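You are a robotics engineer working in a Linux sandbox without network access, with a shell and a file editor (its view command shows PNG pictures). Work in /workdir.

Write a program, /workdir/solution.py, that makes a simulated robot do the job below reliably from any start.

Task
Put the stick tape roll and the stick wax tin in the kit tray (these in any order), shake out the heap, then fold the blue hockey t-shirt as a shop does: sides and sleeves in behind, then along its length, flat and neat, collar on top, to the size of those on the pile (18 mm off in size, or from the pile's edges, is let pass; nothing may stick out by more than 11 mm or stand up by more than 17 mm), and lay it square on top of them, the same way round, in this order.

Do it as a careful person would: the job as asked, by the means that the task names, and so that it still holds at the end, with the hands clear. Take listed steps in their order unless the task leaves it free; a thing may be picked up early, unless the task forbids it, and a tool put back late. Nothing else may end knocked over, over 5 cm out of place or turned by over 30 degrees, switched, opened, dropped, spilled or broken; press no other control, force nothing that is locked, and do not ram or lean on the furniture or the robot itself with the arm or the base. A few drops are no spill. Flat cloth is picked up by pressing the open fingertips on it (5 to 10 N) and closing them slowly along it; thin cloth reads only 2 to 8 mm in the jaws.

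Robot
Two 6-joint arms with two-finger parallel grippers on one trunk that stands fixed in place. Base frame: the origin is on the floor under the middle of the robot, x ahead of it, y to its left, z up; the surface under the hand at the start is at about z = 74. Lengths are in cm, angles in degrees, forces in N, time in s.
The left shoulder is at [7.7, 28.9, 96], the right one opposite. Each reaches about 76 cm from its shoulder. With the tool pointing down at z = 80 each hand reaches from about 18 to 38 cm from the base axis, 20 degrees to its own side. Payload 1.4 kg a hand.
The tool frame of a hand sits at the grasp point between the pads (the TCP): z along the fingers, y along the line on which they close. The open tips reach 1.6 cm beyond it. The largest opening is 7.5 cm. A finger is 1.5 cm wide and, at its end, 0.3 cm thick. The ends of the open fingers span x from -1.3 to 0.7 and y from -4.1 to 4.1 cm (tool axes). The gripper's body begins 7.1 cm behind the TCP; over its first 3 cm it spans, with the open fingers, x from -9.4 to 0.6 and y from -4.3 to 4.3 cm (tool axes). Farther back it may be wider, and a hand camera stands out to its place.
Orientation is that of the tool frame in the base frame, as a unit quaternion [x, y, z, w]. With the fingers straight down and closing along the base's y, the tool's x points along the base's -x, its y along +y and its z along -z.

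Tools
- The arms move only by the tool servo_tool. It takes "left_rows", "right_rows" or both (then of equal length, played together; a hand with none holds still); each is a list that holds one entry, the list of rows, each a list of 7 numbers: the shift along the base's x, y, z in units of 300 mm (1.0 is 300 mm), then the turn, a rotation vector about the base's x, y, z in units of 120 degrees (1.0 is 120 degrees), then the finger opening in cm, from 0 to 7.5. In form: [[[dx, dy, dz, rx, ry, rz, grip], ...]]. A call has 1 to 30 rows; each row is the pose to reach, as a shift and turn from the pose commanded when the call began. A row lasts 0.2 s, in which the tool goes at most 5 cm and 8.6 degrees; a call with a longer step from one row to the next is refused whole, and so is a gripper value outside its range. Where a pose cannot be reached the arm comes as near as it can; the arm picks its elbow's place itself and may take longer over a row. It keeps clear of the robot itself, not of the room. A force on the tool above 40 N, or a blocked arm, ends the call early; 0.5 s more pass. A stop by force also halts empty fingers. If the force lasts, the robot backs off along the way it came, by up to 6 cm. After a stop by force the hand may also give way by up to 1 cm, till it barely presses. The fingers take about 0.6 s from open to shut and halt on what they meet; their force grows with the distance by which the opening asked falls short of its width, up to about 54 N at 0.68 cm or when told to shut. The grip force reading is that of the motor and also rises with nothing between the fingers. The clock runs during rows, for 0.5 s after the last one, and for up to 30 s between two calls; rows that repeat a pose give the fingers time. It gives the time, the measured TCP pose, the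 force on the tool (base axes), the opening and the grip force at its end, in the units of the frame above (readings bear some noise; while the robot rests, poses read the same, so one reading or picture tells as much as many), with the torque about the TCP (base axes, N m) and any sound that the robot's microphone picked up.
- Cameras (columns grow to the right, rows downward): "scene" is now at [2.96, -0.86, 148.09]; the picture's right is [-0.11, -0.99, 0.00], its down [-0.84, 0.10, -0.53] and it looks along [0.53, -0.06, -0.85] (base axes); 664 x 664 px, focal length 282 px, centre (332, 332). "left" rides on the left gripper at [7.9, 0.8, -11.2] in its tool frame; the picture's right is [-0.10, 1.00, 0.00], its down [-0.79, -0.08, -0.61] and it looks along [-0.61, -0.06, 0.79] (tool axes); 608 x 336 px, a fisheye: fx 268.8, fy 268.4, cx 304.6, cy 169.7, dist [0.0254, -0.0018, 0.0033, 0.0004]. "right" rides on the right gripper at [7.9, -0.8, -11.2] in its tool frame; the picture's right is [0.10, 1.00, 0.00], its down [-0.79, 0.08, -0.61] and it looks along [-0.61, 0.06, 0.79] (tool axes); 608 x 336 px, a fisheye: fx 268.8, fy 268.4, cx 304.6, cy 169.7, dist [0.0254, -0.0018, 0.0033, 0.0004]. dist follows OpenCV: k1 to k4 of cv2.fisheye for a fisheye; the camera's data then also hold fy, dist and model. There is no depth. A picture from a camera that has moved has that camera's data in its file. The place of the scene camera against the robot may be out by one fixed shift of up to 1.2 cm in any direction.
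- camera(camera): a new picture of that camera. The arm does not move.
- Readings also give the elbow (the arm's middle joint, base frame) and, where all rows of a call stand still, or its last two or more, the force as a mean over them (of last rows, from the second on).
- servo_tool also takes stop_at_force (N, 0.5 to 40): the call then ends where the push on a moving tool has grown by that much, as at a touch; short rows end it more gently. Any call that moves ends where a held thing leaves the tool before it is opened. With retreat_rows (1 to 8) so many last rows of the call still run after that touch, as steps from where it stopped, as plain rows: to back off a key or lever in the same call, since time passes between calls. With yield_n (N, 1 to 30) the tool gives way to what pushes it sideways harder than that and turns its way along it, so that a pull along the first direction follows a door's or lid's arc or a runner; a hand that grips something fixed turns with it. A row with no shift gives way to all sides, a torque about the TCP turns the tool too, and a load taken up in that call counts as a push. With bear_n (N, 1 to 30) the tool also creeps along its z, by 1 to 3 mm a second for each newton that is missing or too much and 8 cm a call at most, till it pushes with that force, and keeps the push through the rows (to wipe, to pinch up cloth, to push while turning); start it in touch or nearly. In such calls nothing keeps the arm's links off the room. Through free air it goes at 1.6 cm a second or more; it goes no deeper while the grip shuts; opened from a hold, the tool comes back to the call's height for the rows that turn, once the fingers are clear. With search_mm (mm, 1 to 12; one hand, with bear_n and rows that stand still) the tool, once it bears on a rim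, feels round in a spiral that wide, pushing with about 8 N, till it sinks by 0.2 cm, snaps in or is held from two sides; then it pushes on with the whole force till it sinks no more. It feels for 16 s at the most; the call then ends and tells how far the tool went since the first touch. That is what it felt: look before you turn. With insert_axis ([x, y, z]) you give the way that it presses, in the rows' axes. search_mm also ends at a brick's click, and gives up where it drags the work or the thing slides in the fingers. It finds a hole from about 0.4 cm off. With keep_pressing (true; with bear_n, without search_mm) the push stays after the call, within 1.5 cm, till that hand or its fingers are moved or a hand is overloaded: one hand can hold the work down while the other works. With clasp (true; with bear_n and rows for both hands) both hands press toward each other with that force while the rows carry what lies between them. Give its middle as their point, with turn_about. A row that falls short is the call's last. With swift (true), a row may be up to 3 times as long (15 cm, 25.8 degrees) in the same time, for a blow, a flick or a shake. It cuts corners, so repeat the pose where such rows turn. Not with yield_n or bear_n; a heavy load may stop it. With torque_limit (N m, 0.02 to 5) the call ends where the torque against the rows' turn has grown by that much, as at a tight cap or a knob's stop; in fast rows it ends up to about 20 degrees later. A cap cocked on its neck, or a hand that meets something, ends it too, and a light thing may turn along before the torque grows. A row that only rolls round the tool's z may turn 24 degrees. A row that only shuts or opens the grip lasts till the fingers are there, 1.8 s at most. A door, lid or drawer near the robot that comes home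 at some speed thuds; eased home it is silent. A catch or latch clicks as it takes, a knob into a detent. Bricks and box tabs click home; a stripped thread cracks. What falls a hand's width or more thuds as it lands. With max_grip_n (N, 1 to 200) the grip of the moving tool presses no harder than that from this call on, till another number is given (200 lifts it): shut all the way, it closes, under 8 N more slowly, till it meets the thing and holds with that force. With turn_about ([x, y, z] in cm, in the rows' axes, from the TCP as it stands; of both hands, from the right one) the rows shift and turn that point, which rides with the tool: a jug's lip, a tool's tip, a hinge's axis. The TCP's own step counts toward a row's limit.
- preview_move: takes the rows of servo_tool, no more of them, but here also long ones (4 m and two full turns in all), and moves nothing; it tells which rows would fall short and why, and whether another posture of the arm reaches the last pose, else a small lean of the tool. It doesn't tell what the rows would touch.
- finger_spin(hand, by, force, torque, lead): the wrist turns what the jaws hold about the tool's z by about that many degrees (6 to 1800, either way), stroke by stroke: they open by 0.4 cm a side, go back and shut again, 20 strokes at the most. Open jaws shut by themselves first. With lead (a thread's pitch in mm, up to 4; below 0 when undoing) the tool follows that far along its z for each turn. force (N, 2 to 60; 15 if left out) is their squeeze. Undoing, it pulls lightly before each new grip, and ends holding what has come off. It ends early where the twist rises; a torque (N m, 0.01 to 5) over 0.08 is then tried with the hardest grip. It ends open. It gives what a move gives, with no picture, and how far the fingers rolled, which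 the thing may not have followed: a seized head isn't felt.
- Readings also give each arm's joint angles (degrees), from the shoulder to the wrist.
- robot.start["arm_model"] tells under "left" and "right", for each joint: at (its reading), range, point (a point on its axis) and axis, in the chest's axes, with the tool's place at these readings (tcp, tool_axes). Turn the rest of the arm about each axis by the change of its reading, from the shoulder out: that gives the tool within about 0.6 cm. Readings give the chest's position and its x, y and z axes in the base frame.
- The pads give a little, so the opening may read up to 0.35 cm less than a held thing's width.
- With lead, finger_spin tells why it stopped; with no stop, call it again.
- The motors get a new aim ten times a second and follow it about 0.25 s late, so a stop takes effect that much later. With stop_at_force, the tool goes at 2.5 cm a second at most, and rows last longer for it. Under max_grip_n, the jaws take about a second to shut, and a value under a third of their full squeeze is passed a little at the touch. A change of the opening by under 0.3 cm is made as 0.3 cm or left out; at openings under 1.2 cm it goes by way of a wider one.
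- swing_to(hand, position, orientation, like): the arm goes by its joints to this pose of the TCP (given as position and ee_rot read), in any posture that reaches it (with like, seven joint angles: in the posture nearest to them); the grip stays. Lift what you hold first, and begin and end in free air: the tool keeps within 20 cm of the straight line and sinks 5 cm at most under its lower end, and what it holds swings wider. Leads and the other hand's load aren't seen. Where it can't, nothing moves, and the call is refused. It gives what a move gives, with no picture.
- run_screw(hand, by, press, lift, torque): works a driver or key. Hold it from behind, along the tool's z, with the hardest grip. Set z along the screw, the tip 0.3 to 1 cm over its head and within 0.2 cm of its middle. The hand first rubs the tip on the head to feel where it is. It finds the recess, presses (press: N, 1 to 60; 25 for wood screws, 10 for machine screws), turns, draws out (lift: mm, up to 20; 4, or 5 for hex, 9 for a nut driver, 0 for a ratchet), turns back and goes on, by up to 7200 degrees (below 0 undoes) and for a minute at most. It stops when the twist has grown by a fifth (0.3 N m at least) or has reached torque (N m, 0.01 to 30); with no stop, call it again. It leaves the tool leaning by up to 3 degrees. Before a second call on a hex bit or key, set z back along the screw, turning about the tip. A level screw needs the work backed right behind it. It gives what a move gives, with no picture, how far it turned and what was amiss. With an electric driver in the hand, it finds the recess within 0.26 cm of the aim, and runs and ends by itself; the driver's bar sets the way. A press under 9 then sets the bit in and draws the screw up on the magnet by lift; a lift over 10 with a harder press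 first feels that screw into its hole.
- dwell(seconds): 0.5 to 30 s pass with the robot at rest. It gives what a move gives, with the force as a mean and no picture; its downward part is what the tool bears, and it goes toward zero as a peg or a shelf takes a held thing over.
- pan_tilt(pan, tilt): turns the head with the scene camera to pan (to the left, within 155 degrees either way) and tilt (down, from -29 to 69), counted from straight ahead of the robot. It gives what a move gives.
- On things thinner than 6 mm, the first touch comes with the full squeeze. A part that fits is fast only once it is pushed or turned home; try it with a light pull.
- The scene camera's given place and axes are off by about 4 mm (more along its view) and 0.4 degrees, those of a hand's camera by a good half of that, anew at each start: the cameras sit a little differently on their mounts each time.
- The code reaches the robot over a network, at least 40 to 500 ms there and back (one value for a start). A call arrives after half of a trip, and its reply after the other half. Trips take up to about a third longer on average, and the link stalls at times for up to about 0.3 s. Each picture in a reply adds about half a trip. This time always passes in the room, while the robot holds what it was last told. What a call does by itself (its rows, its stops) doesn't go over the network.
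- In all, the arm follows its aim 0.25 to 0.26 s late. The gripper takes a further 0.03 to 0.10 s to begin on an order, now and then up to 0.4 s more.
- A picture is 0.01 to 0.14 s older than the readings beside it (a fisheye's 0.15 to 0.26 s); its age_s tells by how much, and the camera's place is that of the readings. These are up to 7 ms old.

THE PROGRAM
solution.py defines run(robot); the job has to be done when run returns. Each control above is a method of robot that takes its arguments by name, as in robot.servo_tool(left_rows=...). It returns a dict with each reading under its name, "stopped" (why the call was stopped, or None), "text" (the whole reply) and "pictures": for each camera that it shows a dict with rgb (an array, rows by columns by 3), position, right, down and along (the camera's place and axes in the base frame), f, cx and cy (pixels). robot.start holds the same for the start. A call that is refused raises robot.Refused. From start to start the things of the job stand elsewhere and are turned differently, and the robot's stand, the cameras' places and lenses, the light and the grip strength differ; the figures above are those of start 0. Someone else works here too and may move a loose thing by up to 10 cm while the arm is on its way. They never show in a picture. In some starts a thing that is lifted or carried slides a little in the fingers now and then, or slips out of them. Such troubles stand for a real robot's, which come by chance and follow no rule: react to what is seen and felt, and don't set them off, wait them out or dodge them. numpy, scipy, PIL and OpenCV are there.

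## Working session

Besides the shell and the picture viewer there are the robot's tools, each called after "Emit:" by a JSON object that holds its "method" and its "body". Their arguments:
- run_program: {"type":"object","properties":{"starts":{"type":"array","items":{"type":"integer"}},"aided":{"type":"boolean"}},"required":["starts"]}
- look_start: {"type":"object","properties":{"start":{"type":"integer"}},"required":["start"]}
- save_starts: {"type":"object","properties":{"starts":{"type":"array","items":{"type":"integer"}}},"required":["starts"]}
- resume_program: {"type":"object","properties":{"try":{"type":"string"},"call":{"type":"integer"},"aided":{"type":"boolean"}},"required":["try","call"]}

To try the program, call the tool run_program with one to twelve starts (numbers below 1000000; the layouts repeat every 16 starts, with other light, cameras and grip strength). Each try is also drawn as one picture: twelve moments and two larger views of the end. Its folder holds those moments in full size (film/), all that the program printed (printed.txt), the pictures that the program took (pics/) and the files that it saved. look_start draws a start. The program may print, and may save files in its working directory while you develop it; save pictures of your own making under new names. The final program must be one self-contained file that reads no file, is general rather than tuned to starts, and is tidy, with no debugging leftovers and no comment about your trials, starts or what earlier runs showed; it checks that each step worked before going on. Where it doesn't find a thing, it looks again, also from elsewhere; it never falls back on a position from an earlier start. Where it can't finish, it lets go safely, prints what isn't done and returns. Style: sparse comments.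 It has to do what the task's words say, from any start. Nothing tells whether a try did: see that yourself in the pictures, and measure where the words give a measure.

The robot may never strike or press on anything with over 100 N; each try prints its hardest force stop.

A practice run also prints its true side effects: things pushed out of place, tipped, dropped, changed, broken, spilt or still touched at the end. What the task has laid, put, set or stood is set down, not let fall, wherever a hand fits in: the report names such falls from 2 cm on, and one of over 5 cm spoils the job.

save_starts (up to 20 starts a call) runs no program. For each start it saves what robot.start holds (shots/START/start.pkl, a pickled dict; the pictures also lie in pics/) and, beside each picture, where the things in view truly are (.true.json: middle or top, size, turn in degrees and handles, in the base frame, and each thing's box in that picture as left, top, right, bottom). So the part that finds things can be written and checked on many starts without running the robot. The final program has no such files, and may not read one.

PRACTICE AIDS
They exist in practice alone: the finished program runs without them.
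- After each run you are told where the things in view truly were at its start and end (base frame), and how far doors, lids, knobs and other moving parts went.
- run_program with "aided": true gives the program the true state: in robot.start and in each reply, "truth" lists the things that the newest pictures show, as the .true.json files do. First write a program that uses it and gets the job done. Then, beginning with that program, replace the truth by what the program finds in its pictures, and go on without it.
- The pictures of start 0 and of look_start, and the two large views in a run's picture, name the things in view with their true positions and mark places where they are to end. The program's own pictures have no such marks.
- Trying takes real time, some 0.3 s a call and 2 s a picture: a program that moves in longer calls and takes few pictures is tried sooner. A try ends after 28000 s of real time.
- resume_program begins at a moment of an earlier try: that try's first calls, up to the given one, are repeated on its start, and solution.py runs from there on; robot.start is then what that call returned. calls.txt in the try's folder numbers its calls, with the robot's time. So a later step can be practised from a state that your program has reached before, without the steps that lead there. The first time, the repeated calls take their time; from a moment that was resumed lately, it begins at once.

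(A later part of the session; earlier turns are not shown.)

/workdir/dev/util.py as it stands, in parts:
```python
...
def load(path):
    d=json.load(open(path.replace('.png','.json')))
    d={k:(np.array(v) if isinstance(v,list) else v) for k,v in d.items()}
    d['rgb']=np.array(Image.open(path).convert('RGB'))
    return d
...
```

```bash
cd /workdir/dev; cat heap.py main.py dbg.py o1.py; cat lg.sh show.py fin.py v2.py all.py util.py; cp -r /workdir/dev /workdir/dev_old3
```

```text
# ---------------------------------------------------------------- shaking out

BY_THE_TIP = {'left': (1.7, 15.4), 'right': (37.7, 24.0)}


def shake(A, hands):
    A.play({h: [(A.cmd[h][0] - 9 * k * UP, A.cmd[h][1], 0) for k in (1, 1, 0, 0, 1, 1, 0, 0, 0, 0)] for h in hands}, swift=True)
    check_hold(A, hands)


def rising(start, top):
    return [xyz((start + top) / 2, 0.25 * start[2] + 0.75 * top[2]), top]


def draw_out(A, hand, height=14):
    """Lifts the t-shirt in one hand, shakes it, and trails it over the table toward that hand's own side."""
    s, x = SIDE[hand], max(A.edge + 11, 36)
    clear = next((y for y in range(-14, 16) if A.tray and distance_to_box(A.tray, TRAY, (x, y)) < 9), 16)
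    top = np.array([x, min(-17 * s, clear), TABLE + 60])
    end = top + (-1, s * (68 - height), height - 60)
    A.park(OTHER[hand])
    carry(A, {hand: (rising(A.tip(hand), top), tool(radial(hand, top)))}, 4.5)
    shake(A, [hand])
    carry(A, {hand: (rising(top, end), tool(radial(hand, end)))}, 4.0)


def take_corner(A, hand, mask, corner, yaw=None, opening=3.6, thick=0.8):
    inward = inward_at(mask, corner)
    p = corner + (1.0 + 0.4 * opening) * inward
    if yaw is None:
        return pinch(A, hand, p, heading(inward), 1.2 * inward, mask, opening, thick, slack=90)
    return pinch(A, hand, p, yaw, 0.8 * inward, mask, opening, thick, slack=80, both_ways=False)


def reaches(A, hand, mask, corner):
    p = corner + 2.5 * inward_at(mask, corner)
    return (p[0] > A.edge + 1 and crowding(A, p, 3) == 0 and stance(A, hand, p, radial(hand, p), 30)[1] is not None)


def take_tail(A, hand):
    """The end that the other hand has trailed is the corner of the t-shirt farthest from its hold."""
    mask, hold = A.scene().cloth(), A.felt_tip(OTHER[hand])[:2]
    corners = sorted(corners_of(mask), key=lambda p: -norm(p - hold))
    tail = next((p for p in corners[:3] if norm(p - hold) > 15 and reaches(A, hand, mask, p)), None)
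    facts(A, 'streak'); log('  tail', hand, tail, np.array(corners[:3]).ravel())  # DEV
    if tail is None:
        raise Trouble('no corner has come out')
    take_corner(A, hand, mask, tail)


def stretch(A, middle, least, most, rise, facing):
    """Raises the t-shirt between the hands, shakes it and draws it taut. Returns the hands' distance."""
    def places(span):
        return {h: np.add(middle, (0, s * span / 2, -s * rise / 2)) for h, s in SIDE.items()}

    carry(A, {h: (rising(A.tip(h), p), facing_within(h, p, facing)) for h, p in places(least).items()}, 4.0)
    shake(A, SIDE)
    A.glide({h: ([p], None) for h, p in places(most).items()}, 1.0, stop_at_force=9)
    span = float(norm(A.felt_tip('left') - A.felt_tip('right')))
    facts(A, 'taut', True); log('TAUT', span, A.last['stopped'], A.width('left'), A.width('right'))  # DEV
    check_hold(A, SIDE)
    return span


def between(y, span, way, facing):
    """Paths for hands that stay span apart, the left one at y. way: (x, left height, right height)."""
    left = [np.array([x, y, TABLE + a]) for x, a, b in way]
    right = [np.array([x, y - math.sqrt(span ** 2 - (a - b) ** 2), TABLE + b]) for x, a, b in way]
    return {h: (points, facing_within(h, points[-1], facing)) for h, points in (('left', left), ('right', right))}


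def lay_doubled(A):
    """Lays the t-shirt down by two opposite corners, which leaves one of its sides lying free."""
    span = stretch(A, (50, -12, TABLE + 44), 42, 64, 0, 0) - 2.0
    y = min(range(0, 22), key=lambda y: crowding(A, np.array([(54, y - 15), (55, y - 20), (46, y - span), (35, y - span)]), 4) - 0.1 * y)
    x = max(A.edge - 5, 24)
    carry(A, between(y, span, [(62, 42, 42)], 0), 4.0)
    carry(A, between(y, span, [(57, 33, 33), (x + 6, 8, 8), (x, 4, 4)], 0), 4.0)
    set_down(A, ['right'])
    A.park('right')


def take_free_side(A, sides, mask):
    """Takes a hem corner in the left hand, which may hold it already, and the sleeve beside it in the right."""
    for _, hem, tip in sides:
        kept = holds(A, 'left') and norm(hem - A.felt_tip('left')[:2]) < 5
        if hem[1] > tip[1] - 12 and reaches(A, 'right', mask, tip) and (kept or reaches(A, 'left', mask, hem)):
            log('SIDE', hem, tip, 'kept', kept)  # DEV
            if not kept:
                set_down(A, ['left'] * holds(A, 'left'))
                take_corner(A, 'left', mask, hem, heading(tip - hem), 2.8, 0.5)
                make_way(A, 'left', unit(tip - hem))
            take_corner(A, 'right', mask, tip, heading(tip - hem), 2.8, 0.5)
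            return True
    return False


def look_for_sides(A):
    view = A.scene()
    mask = view.cloth()
    sides = free_sides(mask, grown(view.plan('seen'), -3), [A.felt_tip('left')[:2]] * holds(A, 'left'))
    facts(A, 'sides'); log('  sides', *[(round(m, 2), h, t) for m, h, t in sides[:3]])  # DEV
    return true_sides(A, mask, [side for side in sides if side[0] < 1.1]), mask


def take_diagonal(A, sides, mask):
    """Works from corner to corner till the hands hold two opposite ones, the hem in the left if it can be told."""
    known = [(h, p) for _, hem, tip in sides for h, p in (('left', hem), ('right', tip)) if reaches(A, h, mask, p)]
    if known:
        hand = known[0][0]
        take_corner(A, hand, mask, known[0][1])
    else:
        rim = sorted([*corners_of(mask), *to_base(max(contours(mask), key=len)[::20, 0])], key=lambda p: -norm(p - GRID[mask].mean(0)))
        hand, p = next(((h, p) for h in ('right', 'left') for p in rim if reaches(A, h, mask, p)), (None, None))
        if hand is None:
            raise Trouble('the t-shirt is out of reach')
        take_corner(A, hand, mask, p, opening=5.0, thick=1.5)
        draw_out(A, hand)
        take_tail(A, OTHER[hand])
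        set_down(A, [hand], 6)
        hand = OTHER[hand]
    draw_out(A, hand, 22)
    take_tail(A, OTHER[hand])


def lay_open(A):
    """Shakes the t-shirt by one side and lays it toward the robot. Face down and flat, it gets that side turned in."""
    G, cost = place_for_laying(A)
    log('place', G.o, G.yaw, cost)  # DEV
    y = G(*BY_THE_TIP['left'] * np.array([1, -1]))[1] + A.offset['left'][1]
    for _ in range(2):
        span = stretch(A, (44, y - 18, TABLE + 53), 30, 41, 8.5, -70) - 1.0
        x = max(G(20, -15)[0], 24.5)
        low = [3.0 + 3.6 * beyond(x, G(a, -b)[0]) ** 0.66 for a, b in BY_THE_TIP.values()]
        if OPT.get('fling'):
            carry(A, between(y, span, [(66, 48, 56), (67, 45, 53), (60, 32, 40), (46, 18, 27)], -70), 12.0, swift=True)
        else:
            carry(A, between(y, span, [(68, 48, 56)], -70), 4.5)
        carry(A, between(y, span, [(63, 35, 43), (46, 18, 27)][2 * bool(OPT.get('fling')):] + [(x + 6, low[0] + 3, low[1] + 1), (x, *low)], -70), 4.0)
        view = A.scene()
        mask = view.cloth(0.4)
        F, misfit = fit_shirt(mask, -1, G.yaw, grown(view.plan('seen'), -3))
        printed = print_area(view, closed(mask, 14) & drawn(F(np.array([12, 42, 42, 12]), np.array([-9, -9, 9, 9]))))
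        facts(A, 'laid'); log('LAID', F.o, F.yaw, 'misfit', misfit, 'print', printed, 'low', low)  # DEV
        if printed > 4 or misfit < OPT.get('laid', 0.7):
            break
    if printed > 4 or misfit > OPT.get('laid', 0.7):
        set_down(A, SIDE)
        return None
    rolls = {h: F(a, -11.5, 0.85 * (b - HALF[h])) + xyz(A.offset[h], 0) for h, (a, b) in BY_THE_TIP.items()}
    carry(A, {h: ([xyz(np.maximum(p[:2], [x, -np.inf]), p[2])], None) for h, p in rolls.items()}, 2.5)
    return turn_in(A, F, -1, BY_THE_TIP, {'left': HALF['left'] - 0.6, 'right': HALF['right'] - 0.3})


def shake_out(A, *_):
    sides, mask = look_for_sides(A)
    if not take_free_side(A, sides, mask):
        take_diagonal(A, sides, mask)
        lay_doubled(A)
        if not take_free_side(A, *look_for_sides(A)):
            set_down(A, ['left'])
            return None
    return lay_open(A)


def recover(A):
    """Gets whatever the hands still hold back onto the table."""
    holding = [h for h in SIDE if holds(A, h)]
    empty = [h for h in SIDE if h not in holding]
    if any(A.felt_tip(h)[2] > TABLE + 15 or A.felt_tip(h)[0] < A.edge for h in holding):
        empty, holding = empty + holding[1:], holding[:1]
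        A.play({h: [(*A.cmd[h], 4.0)] * 2 for h in empty})
        try:
            draw_out(A, holding[0])
        except Trouble:
            pass
    set_down(A, holding)
    A.play({h: [(*A.cmd[h], 4.0)] for h in SIDE})


# ---------------------------------------------------------------- the job

def recognise(A, view, mask, near):
    """The step that the t-shirt is ready for, and its frame. near: its frame after the last step, if known."""
    printed = print_area(view, mask, 1.2) > 4
    if near is not None:
        points = GRID[view.cloth(1.2 if printed else 0.9)]
        along, overhangs = near.local(points)[:, 0], points[:, 0] < A.edge + 1
        cut = overhangs.any() and abs(near.yaw) < 55
        F, length, sides = oblong(points[along > along[overhangs].max() + 1] if cut and not printed else points, near.yaw)
        widths = np.diff(sides)[:-1]
        log('OBLONG', F.o, F.yaw, length, 'print', print_area(view, mask, 1.2), '\n', sides.T, np.diff(sides).T)  # DEV
        if 16.5 < widths.min() and widths.max() < OPT.get('wide', 25):
            if printed and 20 < length < 27:
                return stack, F
            if not printed and (25 if cut else 45) < length < 52:
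                return fold_strip, Frame(F(length - LENGTH, 0), F.yaw)
        for s in (1, -1):
            F, misfit = fit_shirt(mask, s, near.yaw)
            log('FIT', s, F.o, F.yaw, misfit, fold_line(view, F, s))  # DEV
            if not printed and misfit < 0.9 and all(b and 6 < b < 14.8 for b in fold_line(view, F, s)):
                return fold_second_side, F
    F, misfit = fit_shirt(mask)
    log('FIT', 0, F.o, F.yaw, misfit)  # DEV
    if OPT.get('sideways') and not COUNT.get('shake_out'): return shake_out, None  # DEV
    if not printed and misfit < 0.7 and abs(F.yaw) < 40 and A.edge < 27.5:
        return fold_first_side, F
    return shake_out, None


def fold_and_stack(A):
    """Looks before each step, and starts over by shaking the t-shirt out if a fold has gone wrong."""
    F, failures = None, 0
    F = OPT.get('hint')  # DEV
    for attempt in range(OPT.get('steps', 30)):
        try:
            view = look_for(A, lambda view: view if area(view.plan('blue')) > 30 else None)
            if view is None:
                return False
            mask = view.cloth(0.4)
            facts(A, 'look')  # DEV
            step, F = recognise(A, view, mask, F) if failures < 3 else (shake_out, None)
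            mark(A, step.__name__, F)  # DEV
            if stop_here(A, step): return False  # DEV
            F, failures = step(A, view, mask, F), 0
            if F is STACKED:
                return True
        except Trouble as trouble:
            print('Trying again:', trouble)
            log('TROUBLE', trouble)  # DEV
            failures += 1
            recover(A)
    return False


def run(robot):
    A = Arms(Counted(robot))
    try:
        A.park(angle=85)
        A.robot.pan_tilt(pan=HEAD[0], tilt=HEAD[1])
        A.edge = find_edge(A.scene())
        A.pile = look_for(A, find_pile)
        log('edge', A.edge, OPT)
        log('left out', stow_both(A))
        log('DONE', fold_and_stack(A))
    except Exception:
        log(traceback.format_exc())
        facts(A, 'fail', True)


import os, time, traceback
LOG = open('log.txt', 'a') if __name__ != 'lib' else None
T0 = time.time()
START = int(os.getcwd().split('start')[-1].split('_')[0]) if 'start' in os.getcwd() else 0


def log(*a):
    with np.printoptions(precision=1, suppress=True, linewidth=200):
        print(*[round(x, 2) if isinstance(x, float) else x for x in a], file=LOG, flush=True)


def state(A, hand, tag=''):
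    r = A.last
    log(f"{tag:8s} t={r['clock']:.1f} real={time.time() - T0:.0f}", hand, 'tip', A.felt_tip(hand), 'cmd', A.tip(hand), 'F', r[hand + '_ft_force'], 'w', r[hand + '_width'], 'gf', r[hand + '_grasp_force'], r['stopped'] or '')


def facts(A, tag='', shoot=False):
    if shoot:
        A.picture('scene')
    sh = [t for t in getattr(A, 'truth', None) or [] if 'blue' in t['name']]
    if sh:
        pts = np.array(sh[0]['own_corners'] + [sh[0]['neck']])
        log('  PTS', tag, f"t={A.last['clock']:.0f}", ' '.join('%s(%.1f,%.1f,%.1f)' % (n, *p) for n, p in zip('hR hL sL sR nk'.split(), pts)), 'top', sh[0]['top_z'])


import pickle
RUN = int(os.getcwd().split('/')[-1][:3]) if os.getcwd().split('/')[-1][:3].isdigit() else 0


class Counted:
    def __init__(self, robot, n=0):
        self.r, self.n, self.start, self.Refused = robot, n, robot.start, robot.Refused

    def __getattr__(self, name):
        def call(**k):
            self.n += 1
            return getattr(self.r, name)(**k)
        return call


def mark(A, name, *args):
    d = {k: v for k, v in A.__dict__.items() if k not in ('robot', 'last')}
    flat = lambda v: ('F', v.o, v.yaw) if hasattr(v, 'yaw') else v
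    pickle.dump(({k: flat(v) for k, v in d.items()}, [flat(v) for v in args]), open(f'mark_{A.robot.n}.pkl', 'wb'))
    log('MARK', name, A.robot.n)
    return args[0] if args else None


def restore(robot, run, n):
    A = Arms(Counted(robot, n))
    d, args = pickle.load(open(f'/workdir/runs/{run}/mark_{n}.pkl', 'rb'))
    full = lambda v: Frame(*v[1:]) if isinstance(v, tuple) and isinstance(v[0], str) else v
    A.__dict__.update({k: full(v) for k, v in d.items()})
    return (A, *map(full, args))


def true_sides(A, mask, sides):
    sh = [t for t in getattr(A, 'truth', None) or [] if 'blue' in t['name']]
    if not sh or not OPT.get('truth'):
        return sides
    c = np.array(sh[0]['own_corners'])[:, :2]
    pairs, good = [(c[0], c[3]), (c[1], c[2])], []
    for side in sides:
        if any(norm(side[1] - h) < 5 and norm(side[2] - t) < 4 for h, t in pairs): good.append(side)
        else: log('  VETO', side)
    corners = corners_of(mask) + [A.felt_tip('left')[:2]] * holds(A, 'left')
    for h, t in pairs:
        H, T = (min(corners, key=lambda p: norm(p - q)) for q in (h, t))
        if norm(H - h) < 4 and norm(T - t) < 3 and norm(H - T) > 25 and not any(norm(g[2] - T) < 3 for g in good):
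            log('  ADDED', H, T); good.append((9, H, T))
    return good


COUNT = {}


def stop_here(A, step):
    COUNT[step.__name__] = COUNT.get(step.__name__, 0) + 1
    return A.last['clock'] > OPT.get('clock', 1e9) or step.__name__ == OPT.get('until') or COUNT.get('shake_out', 0) > OPT.get('shakes', 99)


OPT = dict(truth=True, clock=420, shakes=4, fling=START % 2, sideways=START == 7)
#!/bin/bash
# dev/lg.sh RUN pattern starts...
r=$1; pat=$2; shift; shift
for s in "$@"; do echo "== $s $(grep real= /workdir/runs/${r}_start$s/log.txt | tail -1 | grep -oE 't=[0-9.]+ real=[0-9]+')"; grep -E "$pat" /workdir/runs/${r}_start$s/log.txt | sed -E 's/pos \[.*\] cmd.*F/F/; s/ +/ /g; s/([0-9]\.[0-9]{2})[0-9]+/\1/g; s/out of reach, approached as far as the arm can//' | cut -c1-${W:-140}; done
import sys
exec(open('/workdir/dev/all.py').read())
from util import *
import os
cols=int(sys.argv[1]); ims=[];labs=[]
box=eval(os.environ.get('BOX','(15,85,-65,15)')); res=float(os.environ.get('RES',0.25)); skip=int(os.environ.get('SKIP',1)); only=os.environ.get('ONLY','')
w=int((box[3]-box[2])/res)
for d in sys.argv[2:]:
    fs=[f for f in sorted(glob.glob(d+'/pics/*.png')) if '/000_' not in f and only in f.split('/')[-1]][skip:] if os.path.isdir(d) else [d]
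    if 'PICK' in os.environ: fs=[fs[i] for i in eval(os.environ['PICK']) if -len(fs)<=i<len(fs)]
    for f in fs:
        p=load(f)
        if 'scene' in f and 'RAW' in os.environ:
            x0,y0,x1,y1=eval(os.environ['RAW']); im=cv2.resize(p['rgb'][y0:y1,x0:x1],(w,w*(y1-y0)//(x1-x0)),interpolation=cv2.INTER_CUBIC)
        else:
            im=plan_view(p,z=float(os.environ.get('Z',74.3)),box=box,res=res) if 'scene' in f else cv2.resize(p['rgb'],(w,w*336//608),interpolation=cv2.INTER_AREA)
        ims.append(im); labs.append(f.split('start')[-1].split('/')[0]+' '+f.split('/')[-1][:-4])
    while os.path.isdir(d) and len(ims)%cols and 'FLOW' not in os.environ: ims.append(np.zeros((2,2,3),np.uint8)); labs.append('')
sheet(ims,cols,'/workdir/v/a.png',labs)
"""python3 dev/fin.py run_dirs... : last scene pictures round the pile, raw zoom and plan"""
import sys
exec(open('/workdir/dev/all.py').read())
ims=[];labs=[]
for d in sys.argv[1:]:
    fs=sorted(glob.glob(d+'/pics/*scene.png')); i=int(d.split('start')[-1].split('_')[0].strip('/'))
    P=find_pile(View(parked(i),arms=PARK))
    for f in [fs[k] for k in eval(os.environ.get('PICK','[-5,-4,-2,-1]'))]:
        p=load(f); V=View.__new__(View); V.pic=p
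        a,b=np.meshgrid(np.arange(19,-19,-0.125),np.arange(19,-19,-0.125),indexing='ij')
        uv=V.pixel(P(a,b,float(os.environ.get('H',5.3)))).astype(np.float32)
        im=cv2.remap(p['rgb'],uv[...,0],uv[...,1],cv2.INTER_CUBIC)
        cv2.rectangle(im,(int(152-10.2*8),int(152-11.7*8)),(int(152+10.2*8),int(152+11.7*8)),(0,255,0),1)
        ims.append(im); labs.append(d.split('/')[-1][:3]+' '+str(i)+' '+f.split('/')[-1][:3])
sheet(ims,int(os.environ.get('COLS',4)),'/workdir/v/a.png',labs)
"""python3 dev/v2.py cols files..."""
import sys; sys.path.insert(0,'/workdir/dev')
from util import *
import os
fs=[g for f in sys.argv[2:] for g in sorted(glob.glob(f if f.endswith('png') else 'runs/'+f.split(':')[0]+'/pics/'+f.split(':')[1]+'*.png'))]
k=float(os.environ.get('K',0.8))
sheet([cv2.resize(load(f)['rgb'][:270,50:560],None,fx=k,fy=k,interpolation=cv2.INTER_AREA if k<1 else cv2.INTER_CUBIC) for f in fs],int(sys.argv[1]),'/workdir/v/b.png',[f.split('start')[1].split('/')[0]+' '+f.split('/')[-1][:-4] for f in fs])
import os,sys
sys.path.insert(0,'/workdir/dev')
from util import *
__name__='lib'
for _f in os.environ.get('MODS','lib vis dbg').split():
    exec(compile(open(f'/workdir/dev/{_f}.py').read(),_f+'.py','exec'))
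def hand_pose(pic,side):
    """tool pose from the camera's"""
    s=1 if side=='left' else -1
    C=np.array([[-0.10*s,1,0],[-0.79,-0.08*s,-0.61],[-0.61,-0.06*s,0.79]]).T
    U,_,V=np.linalg.svd(C); C=U@V
    R=np.stack([pic['right'],pic['down'],pic['along']],1)@C.T
    return pic['position']-R@np.array([7.9,0.8*s,-11.2]),R
def truth0(i):
    return {t['name']:t for t in json.load(open(f'/workdir/shots/{i%16}/pics/000_scene.true.json'))['things']}
def plan_view(pic, z=TABLE, box=(10, 100, -105, 55), res=0.2):
    xs = np.arange(box[1], box[0], -res); ys = np.arange(box[3], box[2], -res)
    P = np.stack(np.broadcast_arrays(xs[:, None], ys[None, :], np.float64(z)), -1)
    V=View.__new__(View); V.pic=pic
    uv = V.pixel(P).astype(np.float32)
    return cv2.remap(pic['rgb'], uv[..., 0], uv[..., 1], cv2.INTER_CUBIC)
np.set_printoptions(precision=1,suppress=True,linewidth=180)
PARK={h:(xyz(base_of(h)+28*dirv(80*s),96),tool(80*s)) for h,s in SIDE.items()}
def parked(i): return load(sorted(glob.glob(f'/workdir/runs/00[45]_start{i%16}/pics/*scene.png'))[-1])
import json, glob, sys, numpy as np, cv2
from PIL import Image
def load(path):
    d=json.load(open(path.replace('.png','.json')))
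    d={k:(np.array(v) if isinstance(v,list) else v) for k,v in d.items()}
    d['rgb']=np.array(Image.open(path).convert('RGB'))
    return d
def sheet(ims, cols, path, labels=None, scale=1):
    h=max(i.shape[0] for i in ims); w=max(i.shape[1] for i in ims)
    rows=(len(ims)+cols-1)//cols
    W=np.zeros((rows*h,cols*w,3),np.uint8)
    for k,i in enumerate(ims):
        i=np.ascontiguousarray(i).copy()
        if i.ndim==2: i=np.dstack([i]*3)
        if labels: cv2.putText(i,str(labels[k]),(4,16),0,0.55,(255,0,255),2)
        W[k//cols*h:k//cols*h+i.shape[0],k%cols*w:k%cols*w+i.shape[1]]=i
    if scale!=1: W=cv2.resize(W,None,fx=scale,fy=scale,interpolation=cv2.INTER_AREA if scale<1 else cv2.INTER_CUBIC)
    Image.fromarray(W).save(path)
```

```bash
cd /workdir; cat dev/mock.py; python3 - <<'E'
import json
for t in json.load(open('shots/0/pics/000_scene.true.json'))['things']: print(t)
E
cp start0/pics/000_scene.png v/a.png
```

```text
"""Rough stand-in: one-layer PBD cloth without self contact, drawn into synthetic pictures."""
exec(open('/workdir/dev/all.py').read().replace("__name__='lib'","_main=__name__; __name__='lib'"))
import pickle, runpy, shutil
from matplotlib_free import inside_poly
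class Refused(Exception): pass
H=2.0
def mesh():
    rim=through([*SHIRT,SHIRT[0]],0.1); idx={}; P=[]; tris=[]; quads=[]
    def pt(i,j):
        if (i,j) not in idx:
            p=np.array([i*H,j*H*1.014])
            if not inside_poly(p,SHIRT): p=rim[norm(rim-p).argmin()]
            idx[i,j]=len(P); P.append(p)
        return idx[i,j]
    for i in range(26):
        for j in range(-15,15):
            if inside_poly(np.array([(i+.5)*H,(j+.5)*H*1.014]),SHIRT):
                q=[pt(i,j),pt(i+1,j),pt(i+1,j+1),pt(i,j+1)]; quads.append(q); tris+=[q[:3],[q[0],q[2],q[3]]]
    E={}
    for q in quads:
        for k in range(4): E[tuple(sorted((q[k],q[(k+1)%4])))]=(1,0.6)
        E[tuple(sorted((q[0],q[2])))]=(0.6,0.1); E[tuple(sorted((q[1],q[3])))]=(0.6,0.1)
    for (i,j),k in idx.items():
        for o in ((i+2,j),(i,j+2)):
            if o in idx and ((i+o[0])//2,(j+o[1])//2) in idx: E[k,idx[o]]=(0.5,0.002)
    P=np.array(P); cols=[]
    for (a,b),k in E.items():
        for used,l in cols:
            if a not in used and b not in used: break
        else: used,l=set(),[]; cols.append((used,l))
        used|={a,b}; l.append((a,b,norm(P[a]-P[b]),*k))
    return P,np.array(tris),[(c[:,0].astype(int),c[:,1].astype(int),c[:,2],c[:,3]/2,c[:,4]/2) for c in (np.array(l) for _,l in cols)]
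UV,TRI,COLS=mesh()
tc=UV[TRI].mean(1); PRINT=((abs(tc[:,0]-37.5)<1.6)&(abs(tc[:,1])<6))|((abs(tc[:,0]-32)<4)&(abs(tc[:,1])<1.5))
MARK=[norm(UV-p).argmin() for p in ((0,-18.25),(0,18.25),(38.6,27.4),(38.6,-27.4),(48.4,0))]
class Mock:
    Refused=Refused
    def __init__(s,i):
        s.rng=np.random.default_rng(i); s.start=pickle.load(open(f'/workdir/shots/{i%16}/start.pkl','rb')); s.t=0; s.n=0
        s.st={h:[np.array(s.start[h+'_position']),Rot.from_quat(s.start[h+'_ee_rot']).as_matrix(),7.5] for h in SIDE}
        s.cam=parked(i); V=View(s.cam,arms=PARK); s.E=find_edge(V)-1; s.pile=find_pile(V); s.tray=find_tray(V,s.E)
        m=V.cloth(0.4); F,r=fit_shirt(m); s.hold={}; s.force={h:0 for h in SIDE}
        s.shift=np.r_[s.rng.normal(0,0.6,2),0]
        s.X=F(*UV.T,0.2); s.V=0*s.X; s.order=np.zeros(len(UV)); s.awake=0
        if 'INIT' in os.environ:
            class A: edge,tray,pile=s.E+1,s.tray,s.pile
            G,c=place_for_laying(A); print('lay',G.o,G.yaw,c,strip_swing(A,G),shoulder_pull(A,G)); b=UV[:,1].copy(); s.G=G
            b=np.where(b<-10.1,-20.2-b,b)
            if os.environ['INIT']=='strip': b=np.where(UV[:,1]>10.1,20.2-b,b)
            s.X=G(UV[:,0],b,0.2); s.order=(b!=UV[:,1])*0.1
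        elif r>1:
            c=GRID[m].mean(0); X=np.c_[UV-[25,0],0*UV[:,0]]@Rot.random(random_state=i).as_matrix().T
            s.X=X*0.0+xyz(c,TABLE+30)+X; k=s.rng.integers(len(UV)); s.hold['x']=([k],np.zeros((1,3)))
            for z in [*[135]*8,*np.linspace(135,76,25)]: s.awake=2; s.step({'x':xyz(c+s.rng.normal(0,1.2,2),z)})
            del s.hold['x']; s.awake=4
            for _ in range(4): s.step({})
    def step(s,tips):
        if s.hold: s.awake=3
        if s.awake<=0: return
        s.awake-=1; N=50; dt=0.2/N; X,V=s.X,s.V
        goals=[(np.array(ix),X[ix].copy(),tips[h]+off) for h,(ix,off) in s.hold.items()]
        w=np.ones(len(X))
        for ix,_,_ in goals: w[ix]=0
        W=[(w[a]/np.maximum(w[a]+w[b],1)*2,w[b]/np.maximum(w[a]+w[b],1)*2) for a,b,*_ in COLS]
        for k in range(N):
            V[:,2]-=500*dt; X0=X; X=X+V*dt
            for ix,a,b in goals: X[ix]=a+(b-a)*(k+1)/N
            for (a,b,L,ks,kc),(wa,wb) in zip(COLS,W):
                d=X[b]-X[a]; n=np.sqrt((d*d).sum(1))+1e-9; e=1-L/n; e*=np.where(e>0,ks,kc)
                X[a]+=d*(e*wa)[:,None]; X[b]-=d*(e*wb)[:,None]
            l=np.abs(s.pile.local(X)); g=TABLE+0.2+PILE_TOP*np.clip(np.minimum(PILE[0]/2+1-l[:,0],PILE[1]/2+1-l[:,1])/1.0,0,1)
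            pen=np.where((X[:,0]>s.E)&(X0[:,2]>TABLE-0.5),g-X[:,2],0).clip(0)*w
            X[:,2]+=pen; d=X[:,:2]-X0[:,:2]; X[:,:2]-=d*np.minimum(1,0.45*np.minimum(pen,0.05)/(norm(d)+1e-9))[:,None]
            side=(X[:,0]>s.E)&(X0[:,2]<=TABLE-0.5)&(X[:,2]<TABLE)&(X[:,2]>TABLE-4); X[side,0]=s.E
            X[:,2]=X[:,2].clip(0); V=(X-X0)/dt*0.97; V[:,2]=np.where(pen>0.05,0,V[:,2])
        s.X,s.V=X,V; up=X[:,2]>g+1.2; s.order[up]=s.t+X[up,2]*0.01
    def rep(s,stopped=None):
        X=s.X.round(1); r={'stopped':stopped,'clock':s.t,'pictures':{},'text':'','truth':[dict(name='blue',own_corners=X[MARK[:4]].tolist(),neck=X[MARK[4]].tolist(),top_z=X[:,2].max())]}
        for h,(p,R,g) in s.st.items():
            r[h+'_position']=p.round(2).tolist(); r[h+'_ee_rot']=Rot.from_matrix(R).as_quat().tolist(); r[h+'_width']=g if g>0 else 0.3*(h in s.hold); r[h+'_ft_force']=[0,0,s.force[h]]; r[h+'_grasp_force']=50 if g==0 else 0
        return r
    def servo_tool(s,**k):
        hs=[h for h in SIDE if h+'_rows' in k]; n=len(k[hs[0]+'_rows'][0]); assert 1<=n<=30; m=3 if k.get('swift') else 1
        base={h:list(s.st[h]) for h in hs}
        for h in hs:
            s.force[h]=k.get('bear_n',0)
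            if k.get('bear_n',0)>1:
                p,R,_=base[h]; tip=p+TIP*R[:,2]; z=TABLE+0.3+PILE_TOP*(distance_to_box(s.pile,PILE,tip)<=0); s.st[h][0]=base[h][0]=p+(-UP*(tip[2]-z) if 'insert_axis' in k else R[:,2]*(tip[2]-z)/-R[2,2])
        for j in range(n):
            for h in hs:
                r=k[h+'_rows'][0][j]; p0,R0,_=base[h]; pp,RR,g=s.st[h]
                p=p0+np.array(r[:3])*30; R=Rot.from_rotvec(np.radians(np.array(r[3:6])*120)).as_matrix()@R0
                assert norm(p-pp)<=5*m and np.degrees(norm(turn_between(RR,R)))<=8.6*m
                q=ik(h,p,R)[0]; dq=np.abs(q-ik(h,pp,RR)[0]).max()
                if margin(h,p,R)<-1 or dq>35*m: print(f'  t={s.t:.0f} {h} row {j}/{n} margin {margin(h,p,R):.1f} p',p,'q',q.round(),'dq',round(dq))
                cam=p+R@CAMERA
                if cam[0]>s.E and cam[2]<TABLE+2.5+3.5*(distance_to_box(s.tray,TRAY,cam)<2)+4*(distance_to_box(s.pile,PILE,cam)<2): print(f'  t={s.t:.0f} {h} camera low',cam)
                s.st[h]=[p,R,r[6]]; tip=pp+TIP*RR[:,2]
                if r[6]==0 and g>0:
                    d=(s.X-tip)@RR; ix=np.where((abs(d[:,0])<1.3)&(abs(d[:,1])<2.0)&(abs(s.X[:,2]-tip[2])<3))[0]
                    if len(ix): s.hold[h]=(ix,(s.X[ix]-tip)*[0.9,0.9,0])
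                elif r[6]>0 and 'bear_n' in k and norm((p-pp)[:2])>0.2 and h not in s.hold:
                    ix=np.arange(len(s.X)) if len(hs)==1 else np.where(norm((s.X-tip)[:,:2])<6)[0]; s.hold[h]=(ix,s.X[ix]-tip)
                if r[6]>0 and h in s.hold and 'bear_n' in k: s.hold[h]=(s.hold[h][0],s.hold[h][1]@rot(UP,wrap(yaw_of(R)-yaw_of(RR))).T)
                elif r[6]>0 and 'bear_n' not in k: s.hold.pop(h,None)
            gap=gap_between(*[s.st[h] for h in SIDE])
            if gap<1: print(f'  t={s.t:.0f} arms gap {gap:.1f}',*[s.st[h][0] for h in SIDE])
            s.t+=0.2; s.step({h:p+TIP*R[:,2] for h,(p,R,g) in s.st.items()})
            if 'stop_at_force' in k and len(s.hold)==2:
                a,b=(s.hold[h][0] for h in SIDE)
                if norm(s.X[a].mean(0)-s.X[b].mean(0))>1.04*norm(UV[a][:,None]-UV[b]).min()+1: return s.rep('force')
        for _ in range(3): s.t+=0.2; s.step({h:p+TIP*R[:,2] for h,(p,R,g) in s.st.items()})
        return s.rep()
    def dwell(s,seconds): s.t+=seconds; return s.rep()
    def pan_tilt(s,**k): return s.rep()
    def camera(s,camera):
        if camera=='scene': pic=dict(s.cam); true=dict(pic,position=pic['position']+s.shift)
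        else:
            p,R,g=s.st[camera]; pic=dict(s.start['pictures'][camera]); p0,R0=hand_pose(pic,camera)
            pic.update({k:R@R0.T@pic[k] for k in ('right','down','along')},position=p+R@R0.T@(pic['position']-p0)); true=pic
        V=View.__new__(View); V.pic=true; img=np.full(pic['rgb'].shape,(70,55,45),np.uint8)
        def poly(P,c,step=None):
            P=through([*P,P[0]],step) if step else P
            cv2.fillPoly(img,[np.round(V.pixel(P)*8).astype(np.int32)],c,cv2.LINE_8,3)
        poly(np.array([(s.E,70,74),(110,70,74),(110,-120,74),(s.E,-120,74.)]),(200,200,196),2)
        for F,size,hs,c in ((s.tray,TRAY,(0,3.5),(220,190,30)),(s.pile,PILE,(0,2),(110,110,115)),(s.pile,PILE,(2.5,3.8),(160,35,35))): img[V.covered(box_corners(F,size,hs))]=c
        for a,size in ((4,(3,12)),(-2,(9,3))): img[V.covered(box_corners(Frame(s.pile(a,0),s.pile.yaw),size,(4.1,4.1)))]=230
        T=s.X[TRI]; nrm=np.cross(T[:,1]-T[:,0],T[:,2]-T[:,0]); front=(nrm*(true['position']-T[:,0])).sum(1)<0; o=s.order[TRI].mean(1)
        rank=o.argsort().argsort()/len(o); px=np.round(V.pixel(T)*8).astype(np.int32)
        for i in np.argsort(o+1e3*np.maximum(T[:,:,2].mean(1)-80,0)):
            if T[i,0,2]>TABLE-0.5 or T[i,0,0]<s.E: cv2.fillConvexPoly(img,px[i],(225,225,225) if front[i] and PRINT[i] else tuple(int(c*(0.85+0.25*front[i]+0.1*rank[i])) for c in (60,100,170)),cv2.LINE_8,3)
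        img[V.behind_arms({h:s.st[h][:2] for h in SIDE}) if camera=='scene' else grown(V.behind_fingers(*s.st[camera])&(V.covered(np.array([p+R@v for v in ((-15,-9,2),(-15,9,2),(2,-9,2),(2,9,2),(-9,-9,-9),(-9,9,-9))]))),-3)]=60
        pic['rgb']=img; s.n+=1; f=f'pics/{s.n:03d}_{camera}'
        Image.fromarray(img).save(f+'.png'); json.dump({k:(v.tolist() if isinstance(v,np.ndarray) else v) for k,v in pic.items() if k!='rgb'},open(f+'.json','w'))
        r=s.rep(); r['pictures']={camera:pic}; return r
if _main=='__main__':
    for i in map(int,sys.argv[1:]):
        d=f'/workdir/runs/mock_start{i}'; shutil.rmtree(d,True); os.makedirs(d+'/pics'); os.chdir(d)
        g=runpy.run_path('/workdir/solution.py'); G=g['run'].__globals__; m=Mock(i)
        def things(A): A.tray=find_tray(A.scene(),A.edge); return []
        G['OPT']['hint']=getattr(m,'G',None); G['stow_both']=things; t=time.time(); g['run'](m); print('start',i,'time',round(m.t),'real',round(time.time()-t))
{'name': 'stick tape roll', 'centre': [41.2, 23.4, 75.2], 'size': [5.7, 5.7, 2.5], 'yaw': -72.0, 'tilt': 0, 'foot_top_z': [74.0, 76.5], 'box': [223, 353, 245, 370]}
{'name': 'tray', 'top': [59.9, 3.8, 74.4], 'size': [12.4, 17.4], 'yaw': -76.0}
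{'name': 'stick wax tin', 'centre': [41.3, -0.2, 75.2], 'size': [5.0, 5.0, 2.5], 'yaw': 177.0, 'tilt': 0, 'foot_top_z': [74.0, 76.5], 'box': [308, 342, 325, 360]}
{'name': 'blue hockey t-shirt', 'centre': [45.1, -17.3, 77.2], 'corners': [[48.3, -27.4, 74.9], [56.1, -8.7, 74.4], [41.5, -7.2, 74.8], [34.2, -19.0, 79.8]], 'top_z': 83.4, 'own_corners': [[42.8, -23.3, 74.1], [45.5, -16.2, 74.1], [55.3, -11.0, 74.1], [50.6, -23.6, 74.1]], 'lies_open': 0.18, 'neck': [56.7, -14.8, 74.3], 'box': [335, 304, 405, 363]}
{'name': 'kit tray', 'centre': [59.9, 3.8, 75.7], 'size': [13.0, 18.0, 3.5], 'yaw': -76.0, 'tilt': 0, 'foot_top_z': [74.0, 77.5], 'box': [274, 274, 327, 330]}
```

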